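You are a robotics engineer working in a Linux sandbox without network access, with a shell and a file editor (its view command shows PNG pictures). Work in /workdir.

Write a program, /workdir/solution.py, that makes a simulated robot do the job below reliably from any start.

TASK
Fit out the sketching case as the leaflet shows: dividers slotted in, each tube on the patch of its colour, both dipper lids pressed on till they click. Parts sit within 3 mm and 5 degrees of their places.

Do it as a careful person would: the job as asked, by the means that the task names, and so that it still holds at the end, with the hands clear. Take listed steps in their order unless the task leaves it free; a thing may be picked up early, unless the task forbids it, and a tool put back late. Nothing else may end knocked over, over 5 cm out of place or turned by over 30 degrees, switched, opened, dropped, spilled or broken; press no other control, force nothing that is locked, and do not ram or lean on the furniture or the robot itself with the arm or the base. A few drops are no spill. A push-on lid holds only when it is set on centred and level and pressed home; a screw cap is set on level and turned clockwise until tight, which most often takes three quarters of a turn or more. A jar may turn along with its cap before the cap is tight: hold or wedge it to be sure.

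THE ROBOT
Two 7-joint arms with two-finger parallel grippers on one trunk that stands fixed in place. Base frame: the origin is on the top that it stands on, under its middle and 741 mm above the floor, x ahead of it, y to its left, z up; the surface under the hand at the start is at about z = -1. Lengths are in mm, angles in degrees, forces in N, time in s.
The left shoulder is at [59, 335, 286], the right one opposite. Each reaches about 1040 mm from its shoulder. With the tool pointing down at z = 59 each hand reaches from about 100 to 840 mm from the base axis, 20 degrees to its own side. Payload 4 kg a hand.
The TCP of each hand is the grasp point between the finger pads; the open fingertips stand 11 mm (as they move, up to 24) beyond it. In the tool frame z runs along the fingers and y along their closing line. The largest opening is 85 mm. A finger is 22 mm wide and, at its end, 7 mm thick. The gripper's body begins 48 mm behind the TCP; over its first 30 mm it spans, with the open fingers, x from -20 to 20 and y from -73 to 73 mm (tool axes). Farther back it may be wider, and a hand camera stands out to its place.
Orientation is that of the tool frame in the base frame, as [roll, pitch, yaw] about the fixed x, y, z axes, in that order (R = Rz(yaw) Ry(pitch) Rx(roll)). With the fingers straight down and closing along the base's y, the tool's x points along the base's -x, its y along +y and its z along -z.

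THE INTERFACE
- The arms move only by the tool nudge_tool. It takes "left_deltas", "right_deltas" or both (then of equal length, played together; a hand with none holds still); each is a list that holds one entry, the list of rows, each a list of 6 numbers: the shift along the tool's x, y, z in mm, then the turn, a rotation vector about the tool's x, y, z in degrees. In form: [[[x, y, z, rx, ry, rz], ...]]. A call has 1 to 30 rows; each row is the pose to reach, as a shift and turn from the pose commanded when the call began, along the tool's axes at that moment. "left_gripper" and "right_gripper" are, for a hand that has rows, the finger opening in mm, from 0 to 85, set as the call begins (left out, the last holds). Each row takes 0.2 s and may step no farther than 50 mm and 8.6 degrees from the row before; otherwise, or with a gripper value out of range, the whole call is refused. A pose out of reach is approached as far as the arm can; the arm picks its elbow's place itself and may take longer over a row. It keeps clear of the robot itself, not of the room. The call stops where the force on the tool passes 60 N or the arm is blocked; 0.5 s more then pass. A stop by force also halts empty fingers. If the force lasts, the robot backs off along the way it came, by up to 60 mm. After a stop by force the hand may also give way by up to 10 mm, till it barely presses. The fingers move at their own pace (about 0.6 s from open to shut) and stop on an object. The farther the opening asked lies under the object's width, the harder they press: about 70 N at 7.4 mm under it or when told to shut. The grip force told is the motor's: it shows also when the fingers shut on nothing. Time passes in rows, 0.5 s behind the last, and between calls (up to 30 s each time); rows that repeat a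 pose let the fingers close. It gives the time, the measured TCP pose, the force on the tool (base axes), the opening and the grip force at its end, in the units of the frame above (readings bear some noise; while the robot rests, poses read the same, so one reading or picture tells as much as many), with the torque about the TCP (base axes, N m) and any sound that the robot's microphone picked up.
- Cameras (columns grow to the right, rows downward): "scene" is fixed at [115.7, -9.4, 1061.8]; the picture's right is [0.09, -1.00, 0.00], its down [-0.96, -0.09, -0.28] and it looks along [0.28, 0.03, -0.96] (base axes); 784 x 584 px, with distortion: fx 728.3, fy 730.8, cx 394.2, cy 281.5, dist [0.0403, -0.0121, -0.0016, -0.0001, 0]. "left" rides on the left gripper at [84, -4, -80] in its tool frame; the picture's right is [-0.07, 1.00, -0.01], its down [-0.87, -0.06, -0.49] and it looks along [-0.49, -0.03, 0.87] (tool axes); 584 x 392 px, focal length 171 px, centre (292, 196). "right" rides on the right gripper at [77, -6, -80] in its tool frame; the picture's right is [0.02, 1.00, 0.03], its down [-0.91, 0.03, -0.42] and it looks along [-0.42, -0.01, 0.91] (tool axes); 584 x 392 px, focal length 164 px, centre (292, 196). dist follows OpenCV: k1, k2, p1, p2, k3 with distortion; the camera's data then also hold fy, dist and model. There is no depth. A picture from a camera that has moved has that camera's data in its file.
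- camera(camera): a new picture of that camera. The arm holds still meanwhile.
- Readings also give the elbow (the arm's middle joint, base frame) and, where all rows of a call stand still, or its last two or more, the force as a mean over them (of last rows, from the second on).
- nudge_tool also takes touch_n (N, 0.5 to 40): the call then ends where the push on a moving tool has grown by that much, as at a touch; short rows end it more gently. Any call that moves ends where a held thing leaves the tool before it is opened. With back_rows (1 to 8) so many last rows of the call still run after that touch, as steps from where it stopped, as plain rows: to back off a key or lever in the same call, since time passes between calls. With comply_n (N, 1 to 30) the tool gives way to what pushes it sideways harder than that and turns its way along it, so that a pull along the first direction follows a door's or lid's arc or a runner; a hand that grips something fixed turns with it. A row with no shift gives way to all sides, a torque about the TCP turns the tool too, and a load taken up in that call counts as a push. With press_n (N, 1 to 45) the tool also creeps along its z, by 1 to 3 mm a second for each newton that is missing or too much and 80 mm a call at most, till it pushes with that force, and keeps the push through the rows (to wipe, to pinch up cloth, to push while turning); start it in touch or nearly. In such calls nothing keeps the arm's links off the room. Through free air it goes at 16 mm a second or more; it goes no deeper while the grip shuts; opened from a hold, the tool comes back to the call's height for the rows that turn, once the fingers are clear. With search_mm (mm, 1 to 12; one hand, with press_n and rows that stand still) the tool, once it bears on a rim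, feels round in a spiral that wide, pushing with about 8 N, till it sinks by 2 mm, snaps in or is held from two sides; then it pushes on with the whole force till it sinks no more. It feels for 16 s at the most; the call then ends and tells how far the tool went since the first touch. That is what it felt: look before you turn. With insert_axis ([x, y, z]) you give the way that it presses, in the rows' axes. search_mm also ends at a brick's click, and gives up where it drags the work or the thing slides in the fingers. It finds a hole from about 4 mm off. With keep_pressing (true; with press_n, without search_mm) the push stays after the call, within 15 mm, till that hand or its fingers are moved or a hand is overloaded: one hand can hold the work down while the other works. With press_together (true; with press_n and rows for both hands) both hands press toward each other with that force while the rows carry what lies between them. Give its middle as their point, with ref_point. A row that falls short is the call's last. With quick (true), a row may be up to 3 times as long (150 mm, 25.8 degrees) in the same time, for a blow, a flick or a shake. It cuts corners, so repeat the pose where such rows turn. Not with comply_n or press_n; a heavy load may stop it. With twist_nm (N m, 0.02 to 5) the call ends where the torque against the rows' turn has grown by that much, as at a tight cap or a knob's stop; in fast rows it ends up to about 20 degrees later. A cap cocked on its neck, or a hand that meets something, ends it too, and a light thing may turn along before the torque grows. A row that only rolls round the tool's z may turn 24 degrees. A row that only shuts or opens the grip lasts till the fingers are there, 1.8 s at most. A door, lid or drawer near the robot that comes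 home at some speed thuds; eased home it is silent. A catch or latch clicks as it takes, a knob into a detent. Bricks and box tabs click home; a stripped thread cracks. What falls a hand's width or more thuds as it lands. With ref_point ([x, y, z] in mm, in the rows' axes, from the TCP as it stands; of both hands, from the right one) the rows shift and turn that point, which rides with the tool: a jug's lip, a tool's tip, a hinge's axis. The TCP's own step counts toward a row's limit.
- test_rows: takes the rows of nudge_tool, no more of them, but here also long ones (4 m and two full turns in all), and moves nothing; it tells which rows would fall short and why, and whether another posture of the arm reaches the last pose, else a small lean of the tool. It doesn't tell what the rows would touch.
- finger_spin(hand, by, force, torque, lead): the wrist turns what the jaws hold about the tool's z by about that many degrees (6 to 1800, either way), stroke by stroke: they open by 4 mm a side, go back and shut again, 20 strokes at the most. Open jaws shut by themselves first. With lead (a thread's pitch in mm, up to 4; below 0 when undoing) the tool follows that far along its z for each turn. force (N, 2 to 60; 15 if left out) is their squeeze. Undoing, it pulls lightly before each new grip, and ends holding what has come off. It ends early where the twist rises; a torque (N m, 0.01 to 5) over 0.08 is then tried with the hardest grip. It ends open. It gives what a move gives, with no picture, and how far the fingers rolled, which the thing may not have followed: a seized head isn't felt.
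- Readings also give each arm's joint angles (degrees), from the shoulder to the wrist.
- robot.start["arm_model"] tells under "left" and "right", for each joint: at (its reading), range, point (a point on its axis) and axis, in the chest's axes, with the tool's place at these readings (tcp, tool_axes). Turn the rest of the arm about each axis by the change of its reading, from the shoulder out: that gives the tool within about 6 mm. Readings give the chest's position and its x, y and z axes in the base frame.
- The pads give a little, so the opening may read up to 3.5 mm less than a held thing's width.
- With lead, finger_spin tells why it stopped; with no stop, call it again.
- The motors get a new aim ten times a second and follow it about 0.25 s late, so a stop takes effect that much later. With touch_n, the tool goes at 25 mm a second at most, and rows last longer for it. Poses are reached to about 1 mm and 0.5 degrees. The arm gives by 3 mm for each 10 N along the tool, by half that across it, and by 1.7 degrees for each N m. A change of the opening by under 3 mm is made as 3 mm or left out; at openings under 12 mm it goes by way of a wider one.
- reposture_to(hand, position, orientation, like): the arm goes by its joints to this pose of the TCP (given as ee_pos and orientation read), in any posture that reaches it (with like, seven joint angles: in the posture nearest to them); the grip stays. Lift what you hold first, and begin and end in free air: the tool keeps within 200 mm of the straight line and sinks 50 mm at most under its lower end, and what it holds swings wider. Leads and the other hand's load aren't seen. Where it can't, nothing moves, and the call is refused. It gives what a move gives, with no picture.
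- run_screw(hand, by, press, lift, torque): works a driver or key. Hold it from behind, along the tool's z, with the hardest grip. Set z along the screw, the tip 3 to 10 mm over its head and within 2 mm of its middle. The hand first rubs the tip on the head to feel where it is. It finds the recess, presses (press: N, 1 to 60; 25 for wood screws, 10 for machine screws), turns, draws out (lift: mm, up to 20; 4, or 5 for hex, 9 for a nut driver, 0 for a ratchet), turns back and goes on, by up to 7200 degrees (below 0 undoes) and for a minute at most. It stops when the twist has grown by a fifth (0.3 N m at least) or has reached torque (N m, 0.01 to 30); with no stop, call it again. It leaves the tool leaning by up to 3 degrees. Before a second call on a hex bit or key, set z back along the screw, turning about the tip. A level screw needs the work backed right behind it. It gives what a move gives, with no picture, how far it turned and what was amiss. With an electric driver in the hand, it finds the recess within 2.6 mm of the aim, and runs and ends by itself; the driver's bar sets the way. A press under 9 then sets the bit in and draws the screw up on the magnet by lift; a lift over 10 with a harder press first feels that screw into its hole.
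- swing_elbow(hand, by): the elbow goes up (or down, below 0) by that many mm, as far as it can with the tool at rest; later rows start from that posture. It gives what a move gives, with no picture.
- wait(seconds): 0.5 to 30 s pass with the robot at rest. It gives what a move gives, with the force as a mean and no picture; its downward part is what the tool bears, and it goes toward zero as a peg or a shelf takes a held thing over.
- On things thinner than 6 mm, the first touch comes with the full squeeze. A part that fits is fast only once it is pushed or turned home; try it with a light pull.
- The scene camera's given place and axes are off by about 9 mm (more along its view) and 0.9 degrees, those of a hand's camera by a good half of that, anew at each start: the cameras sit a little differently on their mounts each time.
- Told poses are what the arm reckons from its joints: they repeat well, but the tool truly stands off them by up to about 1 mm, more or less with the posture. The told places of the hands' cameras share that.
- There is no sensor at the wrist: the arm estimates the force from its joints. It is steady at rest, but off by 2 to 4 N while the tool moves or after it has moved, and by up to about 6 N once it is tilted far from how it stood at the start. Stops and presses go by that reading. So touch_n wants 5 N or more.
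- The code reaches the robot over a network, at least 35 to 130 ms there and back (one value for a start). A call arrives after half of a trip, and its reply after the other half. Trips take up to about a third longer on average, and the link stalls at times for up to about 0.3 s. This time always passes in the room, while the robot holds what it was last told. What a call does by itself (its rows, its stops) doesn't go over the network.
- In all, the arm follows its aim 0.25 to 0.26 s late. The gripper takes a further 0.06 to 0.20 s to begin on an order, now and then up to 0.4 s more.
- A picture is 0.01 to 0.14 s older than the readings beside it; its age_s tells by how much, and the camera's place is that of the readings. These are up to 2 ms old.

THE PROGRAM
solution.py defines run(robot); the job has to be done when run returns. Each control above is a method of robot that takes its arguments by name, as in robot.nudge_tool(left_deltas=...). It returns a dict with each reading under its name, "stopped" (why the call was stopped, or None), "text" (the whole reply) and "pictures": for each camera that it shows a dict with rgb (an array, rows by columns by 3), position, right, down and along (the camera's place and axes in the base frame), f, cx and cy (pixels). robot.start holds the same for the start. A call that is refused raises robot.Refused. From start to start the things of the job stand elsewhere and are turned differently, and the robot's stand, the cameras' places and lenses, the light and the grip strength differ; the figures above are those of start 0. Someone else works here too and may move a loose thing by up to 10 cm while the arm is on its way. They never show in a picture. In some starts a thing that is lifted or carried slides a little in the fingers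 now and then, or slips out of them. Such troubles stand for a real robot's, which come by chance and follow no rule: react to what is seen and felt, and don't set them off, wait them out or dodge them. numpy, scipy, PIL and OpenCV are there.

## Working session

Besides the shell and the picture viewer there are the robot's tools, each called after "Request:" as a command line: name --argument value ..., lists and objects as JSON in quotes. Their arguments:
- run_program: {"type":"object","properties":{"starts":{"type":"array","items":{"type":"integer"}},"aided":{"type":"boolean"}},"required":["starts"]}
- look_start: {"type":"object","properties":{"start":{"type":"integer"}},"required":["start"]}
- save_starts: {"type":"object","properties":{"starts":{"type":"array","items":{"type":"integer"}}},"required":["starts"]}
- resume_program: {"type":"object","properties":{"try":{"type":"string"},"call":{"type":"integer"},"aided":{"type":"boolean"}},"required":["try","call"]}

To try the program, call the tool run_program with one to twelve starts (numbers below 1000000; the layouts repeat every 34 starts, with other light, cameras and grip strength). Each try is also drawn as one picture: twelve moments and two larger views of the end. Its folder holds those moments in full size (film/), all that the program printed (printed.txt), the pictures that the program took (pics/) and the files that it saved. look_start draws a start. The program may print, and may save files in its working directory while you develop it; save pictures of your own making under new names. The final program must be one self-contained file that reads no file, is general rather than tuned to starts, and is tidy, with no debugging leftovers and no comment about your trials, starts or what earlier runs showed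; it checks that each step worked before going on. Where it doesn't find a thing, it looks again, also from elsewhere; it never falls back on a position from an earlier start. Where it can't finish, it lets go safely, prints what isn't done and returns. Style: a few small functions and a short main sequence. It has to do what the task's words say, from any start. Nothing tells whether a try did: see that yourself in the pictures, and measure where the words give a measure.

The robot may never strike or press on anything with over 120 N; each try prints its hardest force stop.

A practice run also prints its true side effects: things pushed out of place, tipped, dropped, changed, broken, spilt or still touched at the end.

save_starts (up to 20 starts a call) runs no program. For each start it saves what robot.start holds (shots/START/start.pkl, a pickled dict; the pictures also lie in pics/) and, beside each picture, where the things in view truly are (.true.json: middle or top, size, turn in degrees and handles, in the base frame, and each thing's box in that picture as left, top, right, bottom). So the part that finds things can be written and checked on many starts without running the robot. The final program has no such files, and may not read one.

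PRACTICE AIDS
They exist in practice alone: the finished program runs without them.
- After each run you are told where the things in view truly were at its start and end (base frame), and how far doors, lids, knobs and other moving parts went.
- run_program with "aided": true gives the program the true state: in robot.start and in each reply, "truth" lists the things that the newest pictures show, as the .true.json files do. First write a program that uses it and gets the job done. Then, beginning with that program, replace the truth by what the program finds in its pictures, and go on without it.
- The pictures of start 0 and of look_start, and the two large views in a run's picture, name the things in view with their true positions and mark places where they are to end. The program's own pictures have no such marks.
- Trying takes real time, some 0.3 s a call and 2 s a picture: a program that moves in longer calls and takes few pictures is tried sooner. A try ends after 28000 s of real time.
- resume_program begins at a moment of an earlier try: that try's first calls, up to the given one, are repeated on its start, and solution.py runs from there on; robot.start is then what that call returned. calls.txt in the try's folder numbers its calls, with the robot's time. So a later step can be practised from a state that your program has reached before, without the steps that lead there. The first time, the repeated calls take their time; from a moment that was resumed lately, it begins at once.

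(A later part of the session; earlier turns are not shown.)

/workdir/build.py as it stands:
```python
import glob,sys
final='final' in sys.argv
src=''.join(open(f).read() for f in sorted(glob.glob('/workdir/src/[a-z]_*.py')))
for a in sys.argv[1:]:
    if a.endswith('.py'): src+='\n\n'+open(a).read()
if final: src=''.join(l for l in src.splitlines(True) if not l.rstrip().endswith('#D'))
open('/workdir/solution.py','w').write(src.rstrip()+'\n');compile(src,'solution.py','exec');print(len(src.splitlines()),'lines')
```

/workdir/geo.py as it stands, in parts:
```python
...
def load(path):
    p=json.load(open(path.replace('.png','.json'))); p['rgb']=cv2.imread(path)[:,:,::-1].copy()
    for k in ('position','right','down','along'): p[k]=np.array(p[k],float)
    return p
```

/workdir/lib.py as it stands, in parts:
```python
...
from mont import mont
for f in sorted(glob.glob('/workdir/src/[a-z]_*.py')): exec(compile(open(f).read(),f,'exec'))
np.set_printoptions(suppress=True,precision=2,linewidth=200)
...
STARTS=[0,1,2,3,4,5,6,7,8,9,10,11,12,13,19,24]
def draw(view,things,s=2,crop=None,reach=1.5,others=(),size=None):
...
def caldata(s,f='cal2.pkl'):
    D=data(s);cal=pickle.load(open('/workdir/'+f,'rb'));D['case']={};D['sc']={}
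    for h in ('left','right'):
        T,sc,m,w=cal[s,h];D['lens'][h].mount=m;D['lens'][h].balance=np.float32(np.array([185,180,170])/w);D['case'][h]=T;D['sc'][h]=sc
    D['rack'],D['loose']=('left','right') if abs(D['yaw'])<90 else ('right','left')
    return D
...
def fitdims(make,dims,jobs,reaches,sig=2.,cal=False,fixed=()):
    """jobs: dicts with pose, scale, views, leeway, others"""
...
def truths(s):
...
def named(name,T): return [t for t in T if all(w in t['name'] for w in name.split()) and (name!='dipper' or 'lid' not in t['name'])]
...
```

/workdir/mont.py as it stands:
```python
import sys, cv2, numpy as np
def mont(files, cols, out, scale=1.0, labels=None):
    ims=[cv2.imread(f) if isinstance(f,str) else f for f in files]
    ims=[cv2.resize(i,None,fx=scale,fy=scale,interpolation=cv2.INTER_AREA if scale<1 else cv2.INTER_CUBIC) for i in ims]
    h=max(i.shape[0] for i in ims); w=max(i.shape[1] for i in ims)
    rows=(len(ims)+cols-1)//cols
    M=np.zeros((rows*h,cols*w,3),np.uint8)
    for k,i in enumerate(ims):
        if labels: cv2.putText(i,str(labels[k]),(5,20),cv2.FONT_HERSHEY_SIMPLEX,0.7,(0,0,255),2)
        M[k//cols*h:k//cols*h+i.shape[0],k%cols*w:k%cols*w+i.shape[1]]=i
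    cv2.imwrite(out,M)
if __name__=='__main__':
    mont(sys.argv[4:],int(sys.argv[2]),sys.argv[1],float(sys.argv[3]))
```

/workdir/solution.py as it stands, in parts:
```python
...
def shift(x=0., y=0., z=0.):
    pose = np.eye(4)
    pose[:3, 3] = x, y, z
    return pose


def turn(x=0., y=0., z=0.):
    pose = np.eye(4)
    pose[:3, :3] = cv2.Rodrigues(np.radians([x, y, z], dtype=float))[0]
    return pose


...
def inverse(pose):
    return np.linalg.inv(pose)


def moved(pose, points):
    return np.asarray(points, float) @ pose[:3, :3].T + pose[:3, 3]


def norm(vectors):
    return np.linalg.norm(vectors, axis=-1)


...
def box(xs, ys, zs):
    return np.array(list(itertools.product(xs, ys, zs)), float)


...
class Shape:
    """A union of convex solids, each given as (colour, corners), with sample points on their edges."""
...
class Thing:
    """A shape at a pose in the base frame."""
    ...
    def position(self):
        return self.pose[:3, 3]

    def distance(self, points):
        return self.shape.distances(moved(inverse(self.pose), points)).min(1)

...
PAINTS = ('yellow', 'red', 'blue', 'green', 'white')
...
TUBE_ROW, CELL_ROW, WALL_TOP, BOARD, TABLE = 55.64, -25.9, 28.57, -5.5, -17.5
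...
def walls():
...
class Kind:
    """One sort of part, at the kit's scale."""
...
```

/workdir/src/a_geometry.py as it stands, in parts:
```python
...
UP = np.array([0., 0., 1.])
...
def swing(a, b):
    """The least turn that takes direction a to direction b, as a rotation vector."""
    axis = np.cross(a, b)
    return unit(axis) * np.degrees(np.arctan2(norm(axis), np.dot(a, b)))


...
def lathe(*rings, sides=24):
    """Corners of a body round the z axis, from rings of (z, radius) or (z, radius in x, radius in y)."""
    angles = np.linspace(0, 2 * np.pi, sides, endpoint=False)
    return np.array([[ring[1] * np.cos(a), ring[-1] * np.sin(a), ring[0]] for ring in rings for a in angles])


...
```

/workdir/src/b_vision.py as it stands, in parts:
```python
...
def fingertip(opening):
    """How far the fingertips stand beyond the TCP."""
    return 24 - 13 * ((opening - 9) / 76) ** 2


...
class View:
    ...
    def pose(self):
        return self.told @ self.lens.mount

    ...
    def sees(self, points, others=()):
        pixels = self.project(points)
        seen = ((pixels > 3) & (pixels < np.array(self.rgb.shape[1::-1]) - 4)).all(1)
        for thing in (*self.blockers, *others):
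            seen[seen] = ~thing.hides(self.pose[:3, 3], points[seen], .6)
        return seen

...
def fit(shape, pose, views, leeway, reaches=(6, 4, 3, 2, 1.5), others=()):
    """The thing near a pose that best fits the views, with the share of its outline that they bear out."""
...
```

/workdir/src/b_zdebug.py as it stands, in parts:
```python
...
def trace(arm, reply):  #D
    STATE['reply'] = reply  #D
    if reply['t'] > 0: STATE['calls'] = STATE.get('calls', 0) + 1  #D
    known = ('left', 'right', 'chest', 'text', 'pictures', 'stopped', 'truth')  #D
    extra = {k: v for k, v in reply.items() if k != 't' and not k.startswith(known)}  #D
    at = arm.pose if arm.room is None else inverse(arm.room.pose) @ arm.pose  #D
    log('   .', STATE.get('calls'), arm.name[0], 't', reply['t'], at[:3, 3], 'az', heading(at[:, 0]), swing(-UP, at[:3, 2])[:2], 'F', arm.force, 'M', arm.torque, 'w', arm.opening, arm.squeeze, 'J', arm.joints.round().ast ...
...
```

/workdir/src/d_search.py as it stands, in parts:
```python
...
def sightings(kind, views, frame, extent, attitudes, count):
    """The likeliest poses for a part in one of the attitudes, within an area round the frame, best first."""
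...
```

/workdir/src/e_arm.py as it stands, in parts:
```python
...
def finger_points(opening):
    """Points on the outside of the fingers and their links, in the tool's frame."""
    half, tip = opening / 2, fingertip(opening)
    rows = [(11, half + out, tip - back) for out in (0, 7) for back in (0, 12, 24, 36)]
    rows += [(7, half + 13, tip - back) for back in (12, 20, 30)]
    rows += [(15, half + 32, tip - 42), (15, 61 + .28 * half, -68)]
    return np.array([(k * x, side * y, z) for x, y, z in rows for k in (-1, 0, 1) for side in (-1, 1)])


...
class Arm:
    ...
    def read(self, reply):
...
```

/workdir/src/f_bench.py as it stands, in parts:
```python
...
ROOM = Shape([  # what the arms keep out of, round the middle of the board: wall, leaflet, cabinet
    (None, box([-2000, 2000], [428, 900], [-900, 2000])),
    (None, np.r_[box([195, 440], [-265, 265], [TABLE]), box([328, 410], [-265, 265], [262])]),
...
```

```bash
cd /workdir
python3 - <<'E'
import re
def sub(f,a,b):
    s=open(f).read();assert a in s,a;open(f,'w').write(s.replace(a,b))
sub('src/b_vision.py',"24 - 13 * ((opening - 9) / 76) ** 2","24.5 - 13 * ((opening - 12) / 73) ** 2")
sub('src/f_bench.py',"[428, 900]","[432, 900]")
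sub('src/e_arm.py',"""    rows += [(7, half + 13, tip - back) for back in (12, 20, 30)]
    rows += [(15, half + 32, tip - 42), (15, 61 + .28 * half, -68)]""","""    rows += [(7, half + out, tip - back) for out, back in ((11.5, 4), (13.5, 8), (13.5, 18), (14, 30))]
    rows += [(15, half + 33, tip - 42), (15, 61.5 + .28 * half, -63), (15, 61.5 + .28 * half, -72)]""")
sub('src/b_zdebug.py',"'stopped', 'truth')","'stopped', 'truth', 'arm_model')")
E
cat > ed.py <<'E'
def sub(f,a,b):
    f='/workdir/src/'+f+'.py';s=open(f).read();assert s.count(a)==1,(s.count(a),a);open(f,'w').write(s.replace(a,b))
E
cat >> src/d_search.py <<'E'
def nearest_views(views, point, count=6):
    seeing = [view for view in views if view.sees(point + box([-12, 12], [-12, 12], [0])).all()]
    return sorted(seeing, key=lambda view: norm(view.pose[:3, 3] - point))[:count]


def identify(kind, pose, views, frame, others):
    """The best fit of a part near a sighting, be it level or leaning over an edge."""
    views, leeway = nearest_views(views, pose[:3, 3]), [8, 8, 6, 12, 12, .01 if kind.round else 10]
    if len(views) < 2:
        return None
    pivot = shift(*moved(pose, [0, 0, kind.half[2] * kind.round]))
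    leans = [(0, 0, 0)] + [frame[:3, axis] * angle for axis in (0, 1) for angle in (-20, 20)]
    tries = [fit(kind.shape, pivot @ turn(*lean) @ inverse(pivot) @ pose, views, leeway, reaches, others)
             for lean, reaches in [(leans[0], (3, 2, 1.5))] + [(lean, (7, 5, 3, 2)) for lean in leans]]
    part = fit(kind.shape, max(tries, key=lambda thing: thing.support).pose, views, leeway, (3, 2, 2, 1.5), others)
    part.kind, part.views = kind, views
    return part


E
cat > t12.py <<'E'
import os;os.environ['OPENBLAS_NUM_THREADS']='1'
from lib import *
cv2.setNumThreads(1)
from multiprocessing import Pool
def one(s):
    D=caldata(s);h=D['loose'];sc=np.mean(list(D['sc'].values()));C=D['case'][h];T=truths(s)
    vs=[v for v in D['V'] if v.hand==h and v.tag in('survey',)]+[v for v in D['V'] if v.hand==h and v.tag=='low'][::2]
    F=C@shift(0,-130,0);ext=(290,320);line=[];t0=time.time();case=Thing(Shape(walls(),sc),C);res={};known=[];ims=[]
    for name in [p+' tube' for p in PAINTS]+['soap','tape','sponge','lid','dipper']:
        k=Kind(name,sc);n=2 if name in('lid','dipper') else 1
        lv=(TABLE,(TABLE+BOARD)/2,BOARD) if name=='dipper' else (TABLE+2,BOARD)
        att=[shift(z=z*sc)@turn(z=a)@k.rest for z in lv for a in ((0,) if k.round else range(0,360,15))]
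        S=[p for _,p in sightings(k,vs,F,ext,att,14) if all(t.distance(p[None,:3,3])[0]>8 for t in known+[case])][:2*n+1]
        P=[identify(k,p,vs,F,[case]) for p in S];P=sorted([p for p in P if p],key=lambda p:-p.support);Q=[]
        for p in P:
            if all(q.distance(p.position[None])[0]>8 for q in Q+known): Q.append(p)
        known+=Q[:n];res[name]=[q.pose for q in Q[:n]]
        e=[min(norm(q.position[:2]-t['centre'][:2]) for q in Q[:n]) for t in named(name,T)]
        line.append('%s %s|%d%s'%(name[:3],','.join('%d'%(100*q.support) for q in Q[:n]),100*Q[n].support if len(Q)>n else 0,'!%d'%max(e) if e and max(e)>3 else ''))
        ims+=[(q.support,draw(q.views[0],[q],2,55)) for q in Q[:n]]
    print(s,*line,'%.0fs'%(time.time()-t0),flush=True)
    return res,[i for _,i in sorted(ims,key=lambda a:a[0])[:3]]
R=Pool(2).map(one,STARTS,1)
pickle.dump({s:r[0] for s,r in zip(STARTS,R)},open('found.pkl','wb'))
mont([i for r in R for i in r[1]],9,'v/a.jpg',labels=[s for s in STARTS for _ in range(3)])
E
time python3 t12.py
```

```text
0 yel 52|44 red 70|37 blu 70|37 gre 56|33 whi 60|31 soa 56|21 tap 67|15 spo 73|17 lid 77,73|33 dip 58,57|20 23s
1 yel 77|44 red 69|44 blu 68|44 gre 54|44 whi 68|0 soa 67|20 tap 63|15 spo 74|16 lid 69,65|26 dip 66,63|15 25s
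2 yel 49|35 red 46|29 blu 60|26 gre 58|35 whi 54|30 soa 63|18 tap 57|13 spo 59|11 lid 63,57|21 dip 48,45|9 24s
3 yel 48|35 red 52|35 blu 55|31 gre 45|31 whi 60|25!6 soa 48|20 tap 68|15 spo 69|16 lid 61,56|19 dip 64,56|15 25s
4 yel 67|42 red 70|42 blu 68|41 gre 64|35 whi 78|31 soa 61|21 tap 67|15 spo 70|18 lid 76,63|26 dip 73,68|21 24s
5 yel 62|46 red 62|46 blu 55|46 gre 64|36 whi 70|21 soa 55|20 tap 69|15 spo 65|20 lid 65,55|31 dip 62,61|18 23s
6 yel 56|40 red 60|34 blu 65|34 gre 49|26 whi 72|22 soa 60|16 tap 51|10 spo 55|15 lid 59,57|19 dip 58,52|35 25s
7 yel 73|34 red 66|34 blu 51|34 gre 49|21 whi 64|25 soa 71|20 tap 53|16 spo 73|14 lid 56,53|22 dip 60,57|16 25s
8 yel 73|36 red 54|22 blu 59|34 gre 32|32 whi 62|38 soa 66|22 tap 77|16 spo 72|15 lid 65,52|19 dip 69,65|24 24s
9 yel 63|36 red 52|36 blu 56|36!4 gre 56|23 whi 67|27 soa 65|18 tap 53|15 spo 58|15 lid 69,52|25 dip 63,60|19 25s
10 yel 60|38 red 54|38 blu 54|38 gre 52|38 whi 65|31 soa 59|20 tap 68|18 spo 67|14 lid 82,61|22 dip 55,55|17 23s
11 yel 76|47 red 72|42 blu 69|42 gre 71|40 whi 68|31 soa 53|19 tap 53|16 spo 72|13 lid 58,49|34 dip 60,55|17 24s
12 yel 65|43 red 57|43 blu 44|43!3 gre 63|35 whi 67|25 soa 66|21 tap 69|14 spo 68|17 lid 67,41|8 dip 58,24|15!280 22s
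13 yel 54|42 red 62|38 blu 68|38 gre 56|28 whi 76|25 soa 70|22 tap 58|15 spo 61|15 lid 71,69|51 dip 72,67|17 24s
19 yel 61|45 red 59|45 blu 68|44 gre 60|44 whi 73|30 soa 70|20 tap 68|17 spo 78|18 lid 67,36|31 dip 65,56|17 24s
24 yel 54|38 red 66|38 blu 59|38 gre 46|38 whi 67|0 soa 54|15 tap 53|14 spo 66|15 lid 71,54|36 dip 71,52|15 23s
real	3m14.617s
user	6m16.314s
sys	0m3.239s
```

View /workdir/v/a.jpg

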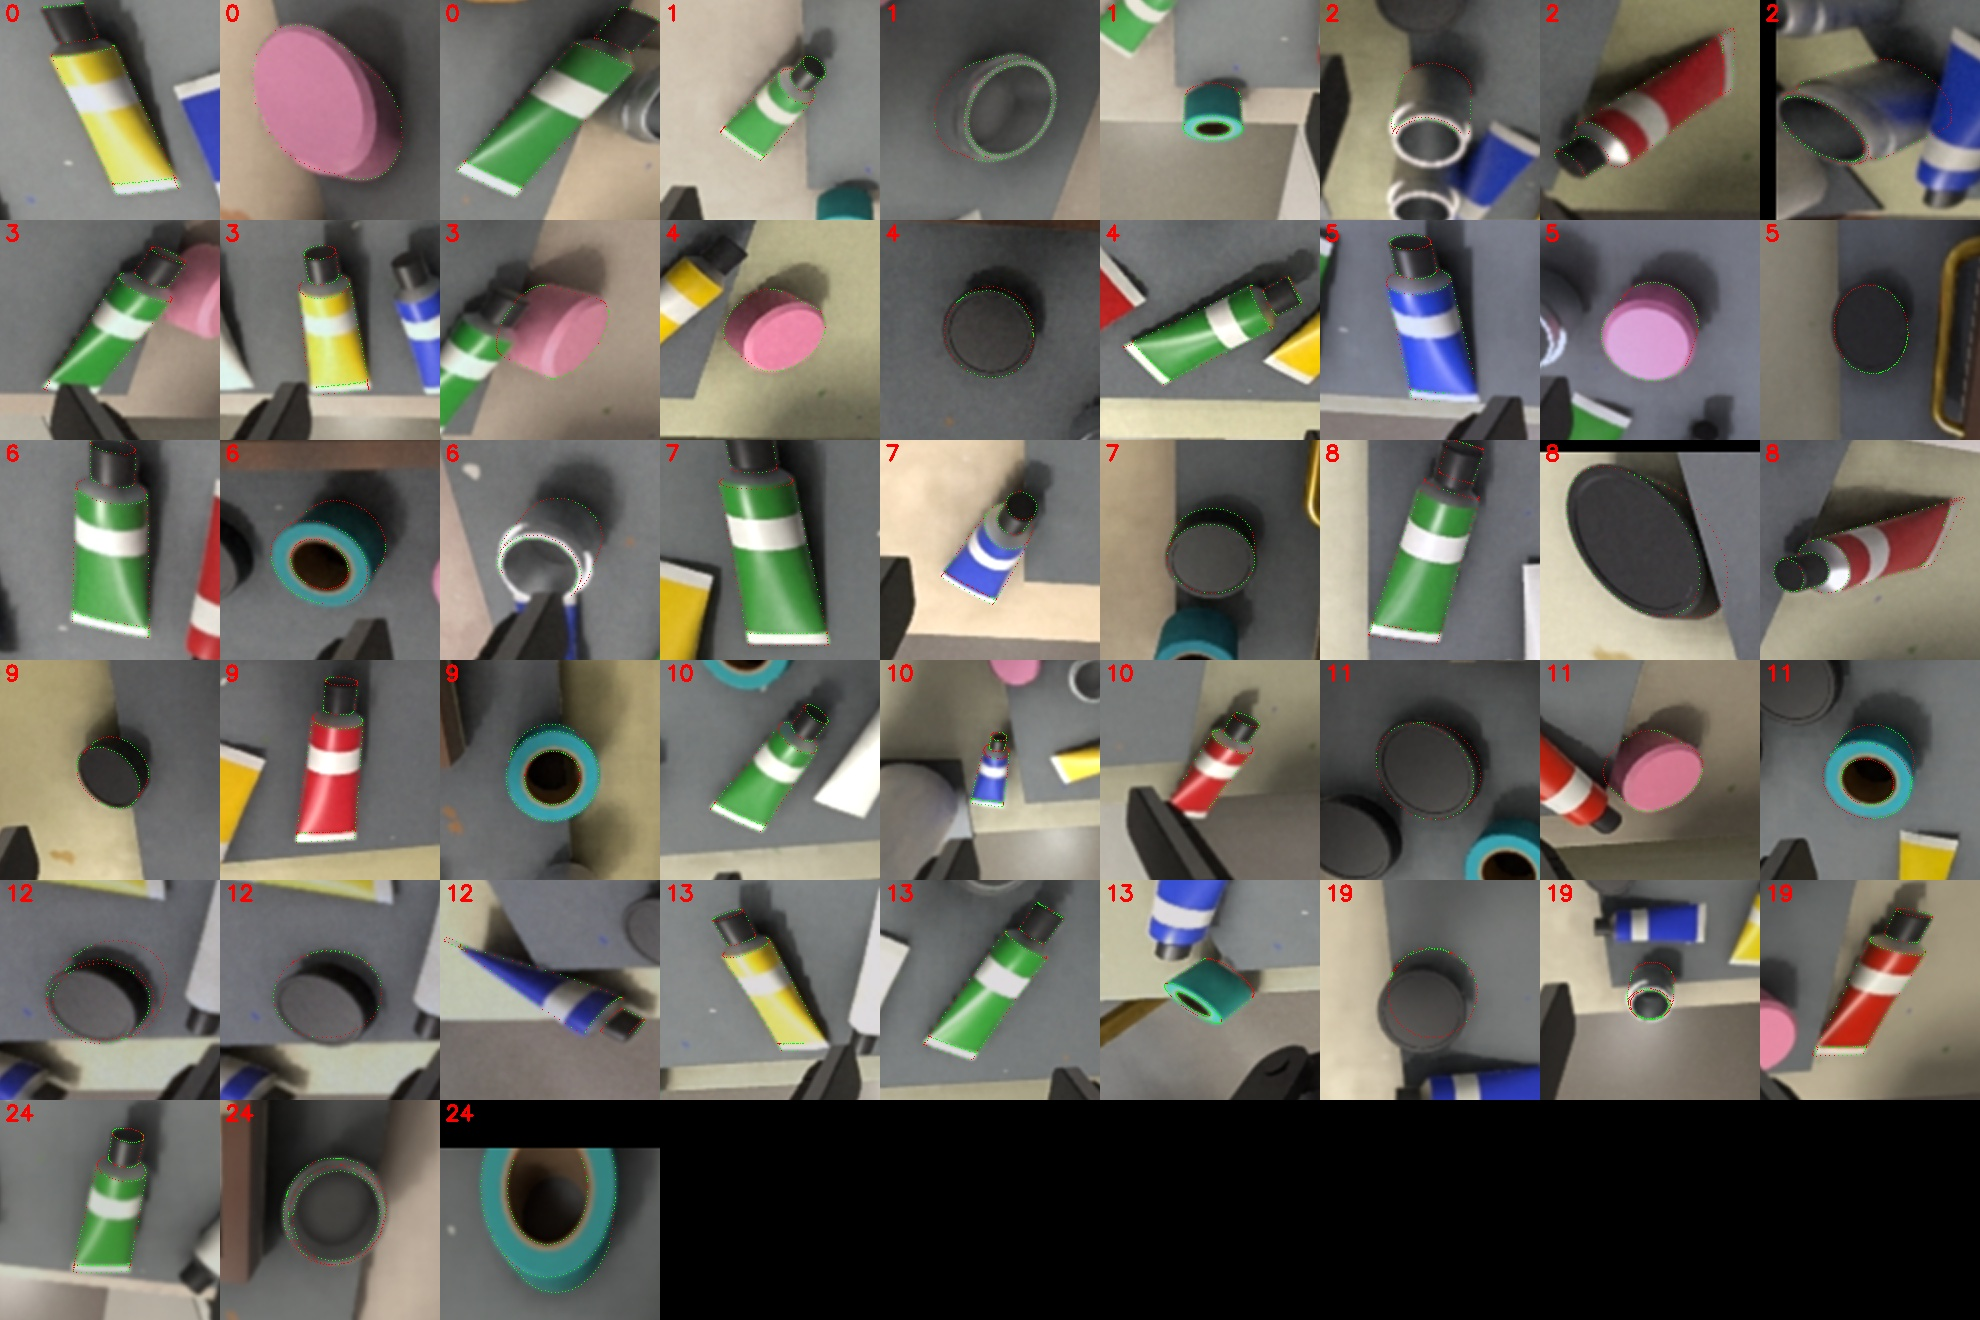

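```bash
cd /workdir && sed -i '1i import os;os.environ["OPENBLAS_NUM_THREADS"]="1"' lib.py && cat > t13.py <<'E'
from lib import *
lie=lying
M={'lid':(lambda r,h,c,zb:[('black',lathe((zb,r),(h-1,r),(h,r-c)))],dict(r=20.5,h=6,c=1,zb=-6)),
'soap':(lambda r,h,c,hc,zb:[('pink',lathe((zb,r),(hc,r),(h,r-c)))],dict(r=20.5,h=12,c=2,hc=10,zb=-12)),
'sponge':(lambda r,h,c,hc,zb:[('orange',lathe((zb,r),(hc,r),(h,r-c)))],dict(r=21,h=13,c=2,hc=11,zb=-13)),
'tape':(lambda r,h,ri,zb:[('teal',lathe((zb,r),(h,r))),('walnut',lathe((h+.05,ri),(h+.09,ri)))],dict(r=21,h=12,ri=12.5,zb=-12)),
'blue tube':(lambda a,w,t,b,x1,w1,t1,x2,w2,t2,c,r,rt,d,r2,e,col='blue':[('white',box([a,b-.1],[-w,w],[-t,t])),(col,lie((b,w,t),(x1-.1,w1,t1))),('white',lie((x1,w1,t1),(x2-.1,w2,t2))),(col,lie((x2,w2,t2),(c,r,rt))),(None,lie((c+.1,r-.5),(d,r2-.2))),('black',lie((d,r2),(e,r2)))],dict(a=-46,w=17,t=1,b=-39.4,x1=3,w1=14,t1=9,x2=16,w2=13,t2=11,c=28,r=12,rt=12,d=33,r2=7.2,e=46))}
J={k:[] for k in M};FD=pickle.load(open('found.pkl','rb'))
for s in STARTS:
    D=caldata(s);sc=np.mean(list(D['sc'].values()));h=D['loose'];C=D['case'][h];case=Thing(Shape(walls(),sc),C)
    for k in M:
        P=FD[s][k][0];J[k].append(dict(pose=P,scale=sc,views=nearest_views([v for v in D['V'] if v.hand==h],P[:3,3],8),leeway=[2,2,2,3,3,3 if 'tube' in k else .01],others=[case],C=C))
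ims=[]
for k in M:
    d=fitdims(*M[k],J[k],(2,2,1.5,1.5,1.5,1.5),fixed=('a','zb'))
    print(k,'z',np.array([moved(inverse(j['C']),j['pose'][:3,3])[2]/j['scale'] for j in J[k]]).round(1),'tilt',np.array([norm(swing(UP,j['pose'][:3,2])) for j in J[k]]).round(1))
    j=J[k][4];ims+=[draw(v,[j['thing']],3,50,others=j['others']) for v in j['views'][:6:2]]
mont(ims,6,'v/a.png')
E
time python3 t13.py
```

```text
r=21.04(0.05) h=6.79(0.15) c=1.17(0.32) zb=-6.00(0.00)
lid z [-0.9 -0.3 -0.9 -0.3  0.2 -0.1 -1.4 -0.9  0.2 -5.7 -4.7 -0.2  0.6 -0.   0.3 -5.3] tilt [ 2.8  0.3  1.1  2.3  0.   2.   4.7  2.2  2.  15.2 19.4  0.8  2.3  1.5  0.8 20.6]
r=21.08(0.06) h=10.27(0.26) c=2.45(0.30) hc=7.72(0.18) zb=-12.00(0.00)
soap z [ 8.2  8.6  8.3  3.7 -2.3  9.7  8.   8.9  9.1  9.   8.7 -2.3  9.2  8.6  8.6  8.7] tilt [ 0.8  0.7  3.8 23.3  0.3  1.3  0.8  1.4  0.8  1.3  1.4  0.6  1.3  0.6  2.2  3.3]
r=21.15(0.04) h=11.07(0.22) c=2.94(0.23) hc=8.09(0.13) zb=-13.00(0.00)
sponge z [ 9.7  9.8  9.8 10.3 10.4 10.4  4.4 10.2 10.4 10.3  8.7 10.2 10.5  9.8 10.3  4.8] tilt [ 0.3  0.6  2.1  0.7  0.2  0.8 23.7  2.1  0.7  2.   8.7  2.8  0.4  1.   0.9 21.3]
r=20.95(0.05) h=10.19(0.09) ri=12.66(0.31) zb=-12.00(0.00)
tape z [ 6.5  0.7  6.   6.8  7.1  2.1  5.9  6.6  1.3  6.8  6.9  7.   7.1 -0.5  7.   6.6] tilt [ 0.8 18.3  1.1  0.5  1.1 19.3  1.1  0.5 17.8  0.9  0.4  1.   1.4 16.7  1.   0.4]
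a=-46.00(0.00) w=16.82(0.11) t=1.03(0.19) b=-39.31(0.37) x1=3.63(0.16) w1=13.33(0.19) t1=9.25(0.10) x2=16.66(0.19) w2=12.69(0.13) t2=11.22(0.13) c=28.73(0.24) r=12.07(0.24) rt=12.19(0.18) d=33.17(0.23) r2=7.37(0.10) e=45.65(0.15)
blue tube z [ 2.5 -7.1  1.6  3.3 -8.2  3.1  2.2 -2.6  3.6 -5.1 -8.6  3.3 -5.2  2.7  3.4  3. ] tilt [10.7 22.3  9.   9.6 12.8 10.5 10.8 17.3  9.7 31.8 10.8 11.5 32.7  9.5 11.  10.6]
real	0m25.419s
user	0m24.680s
sys	0m0.567s
```

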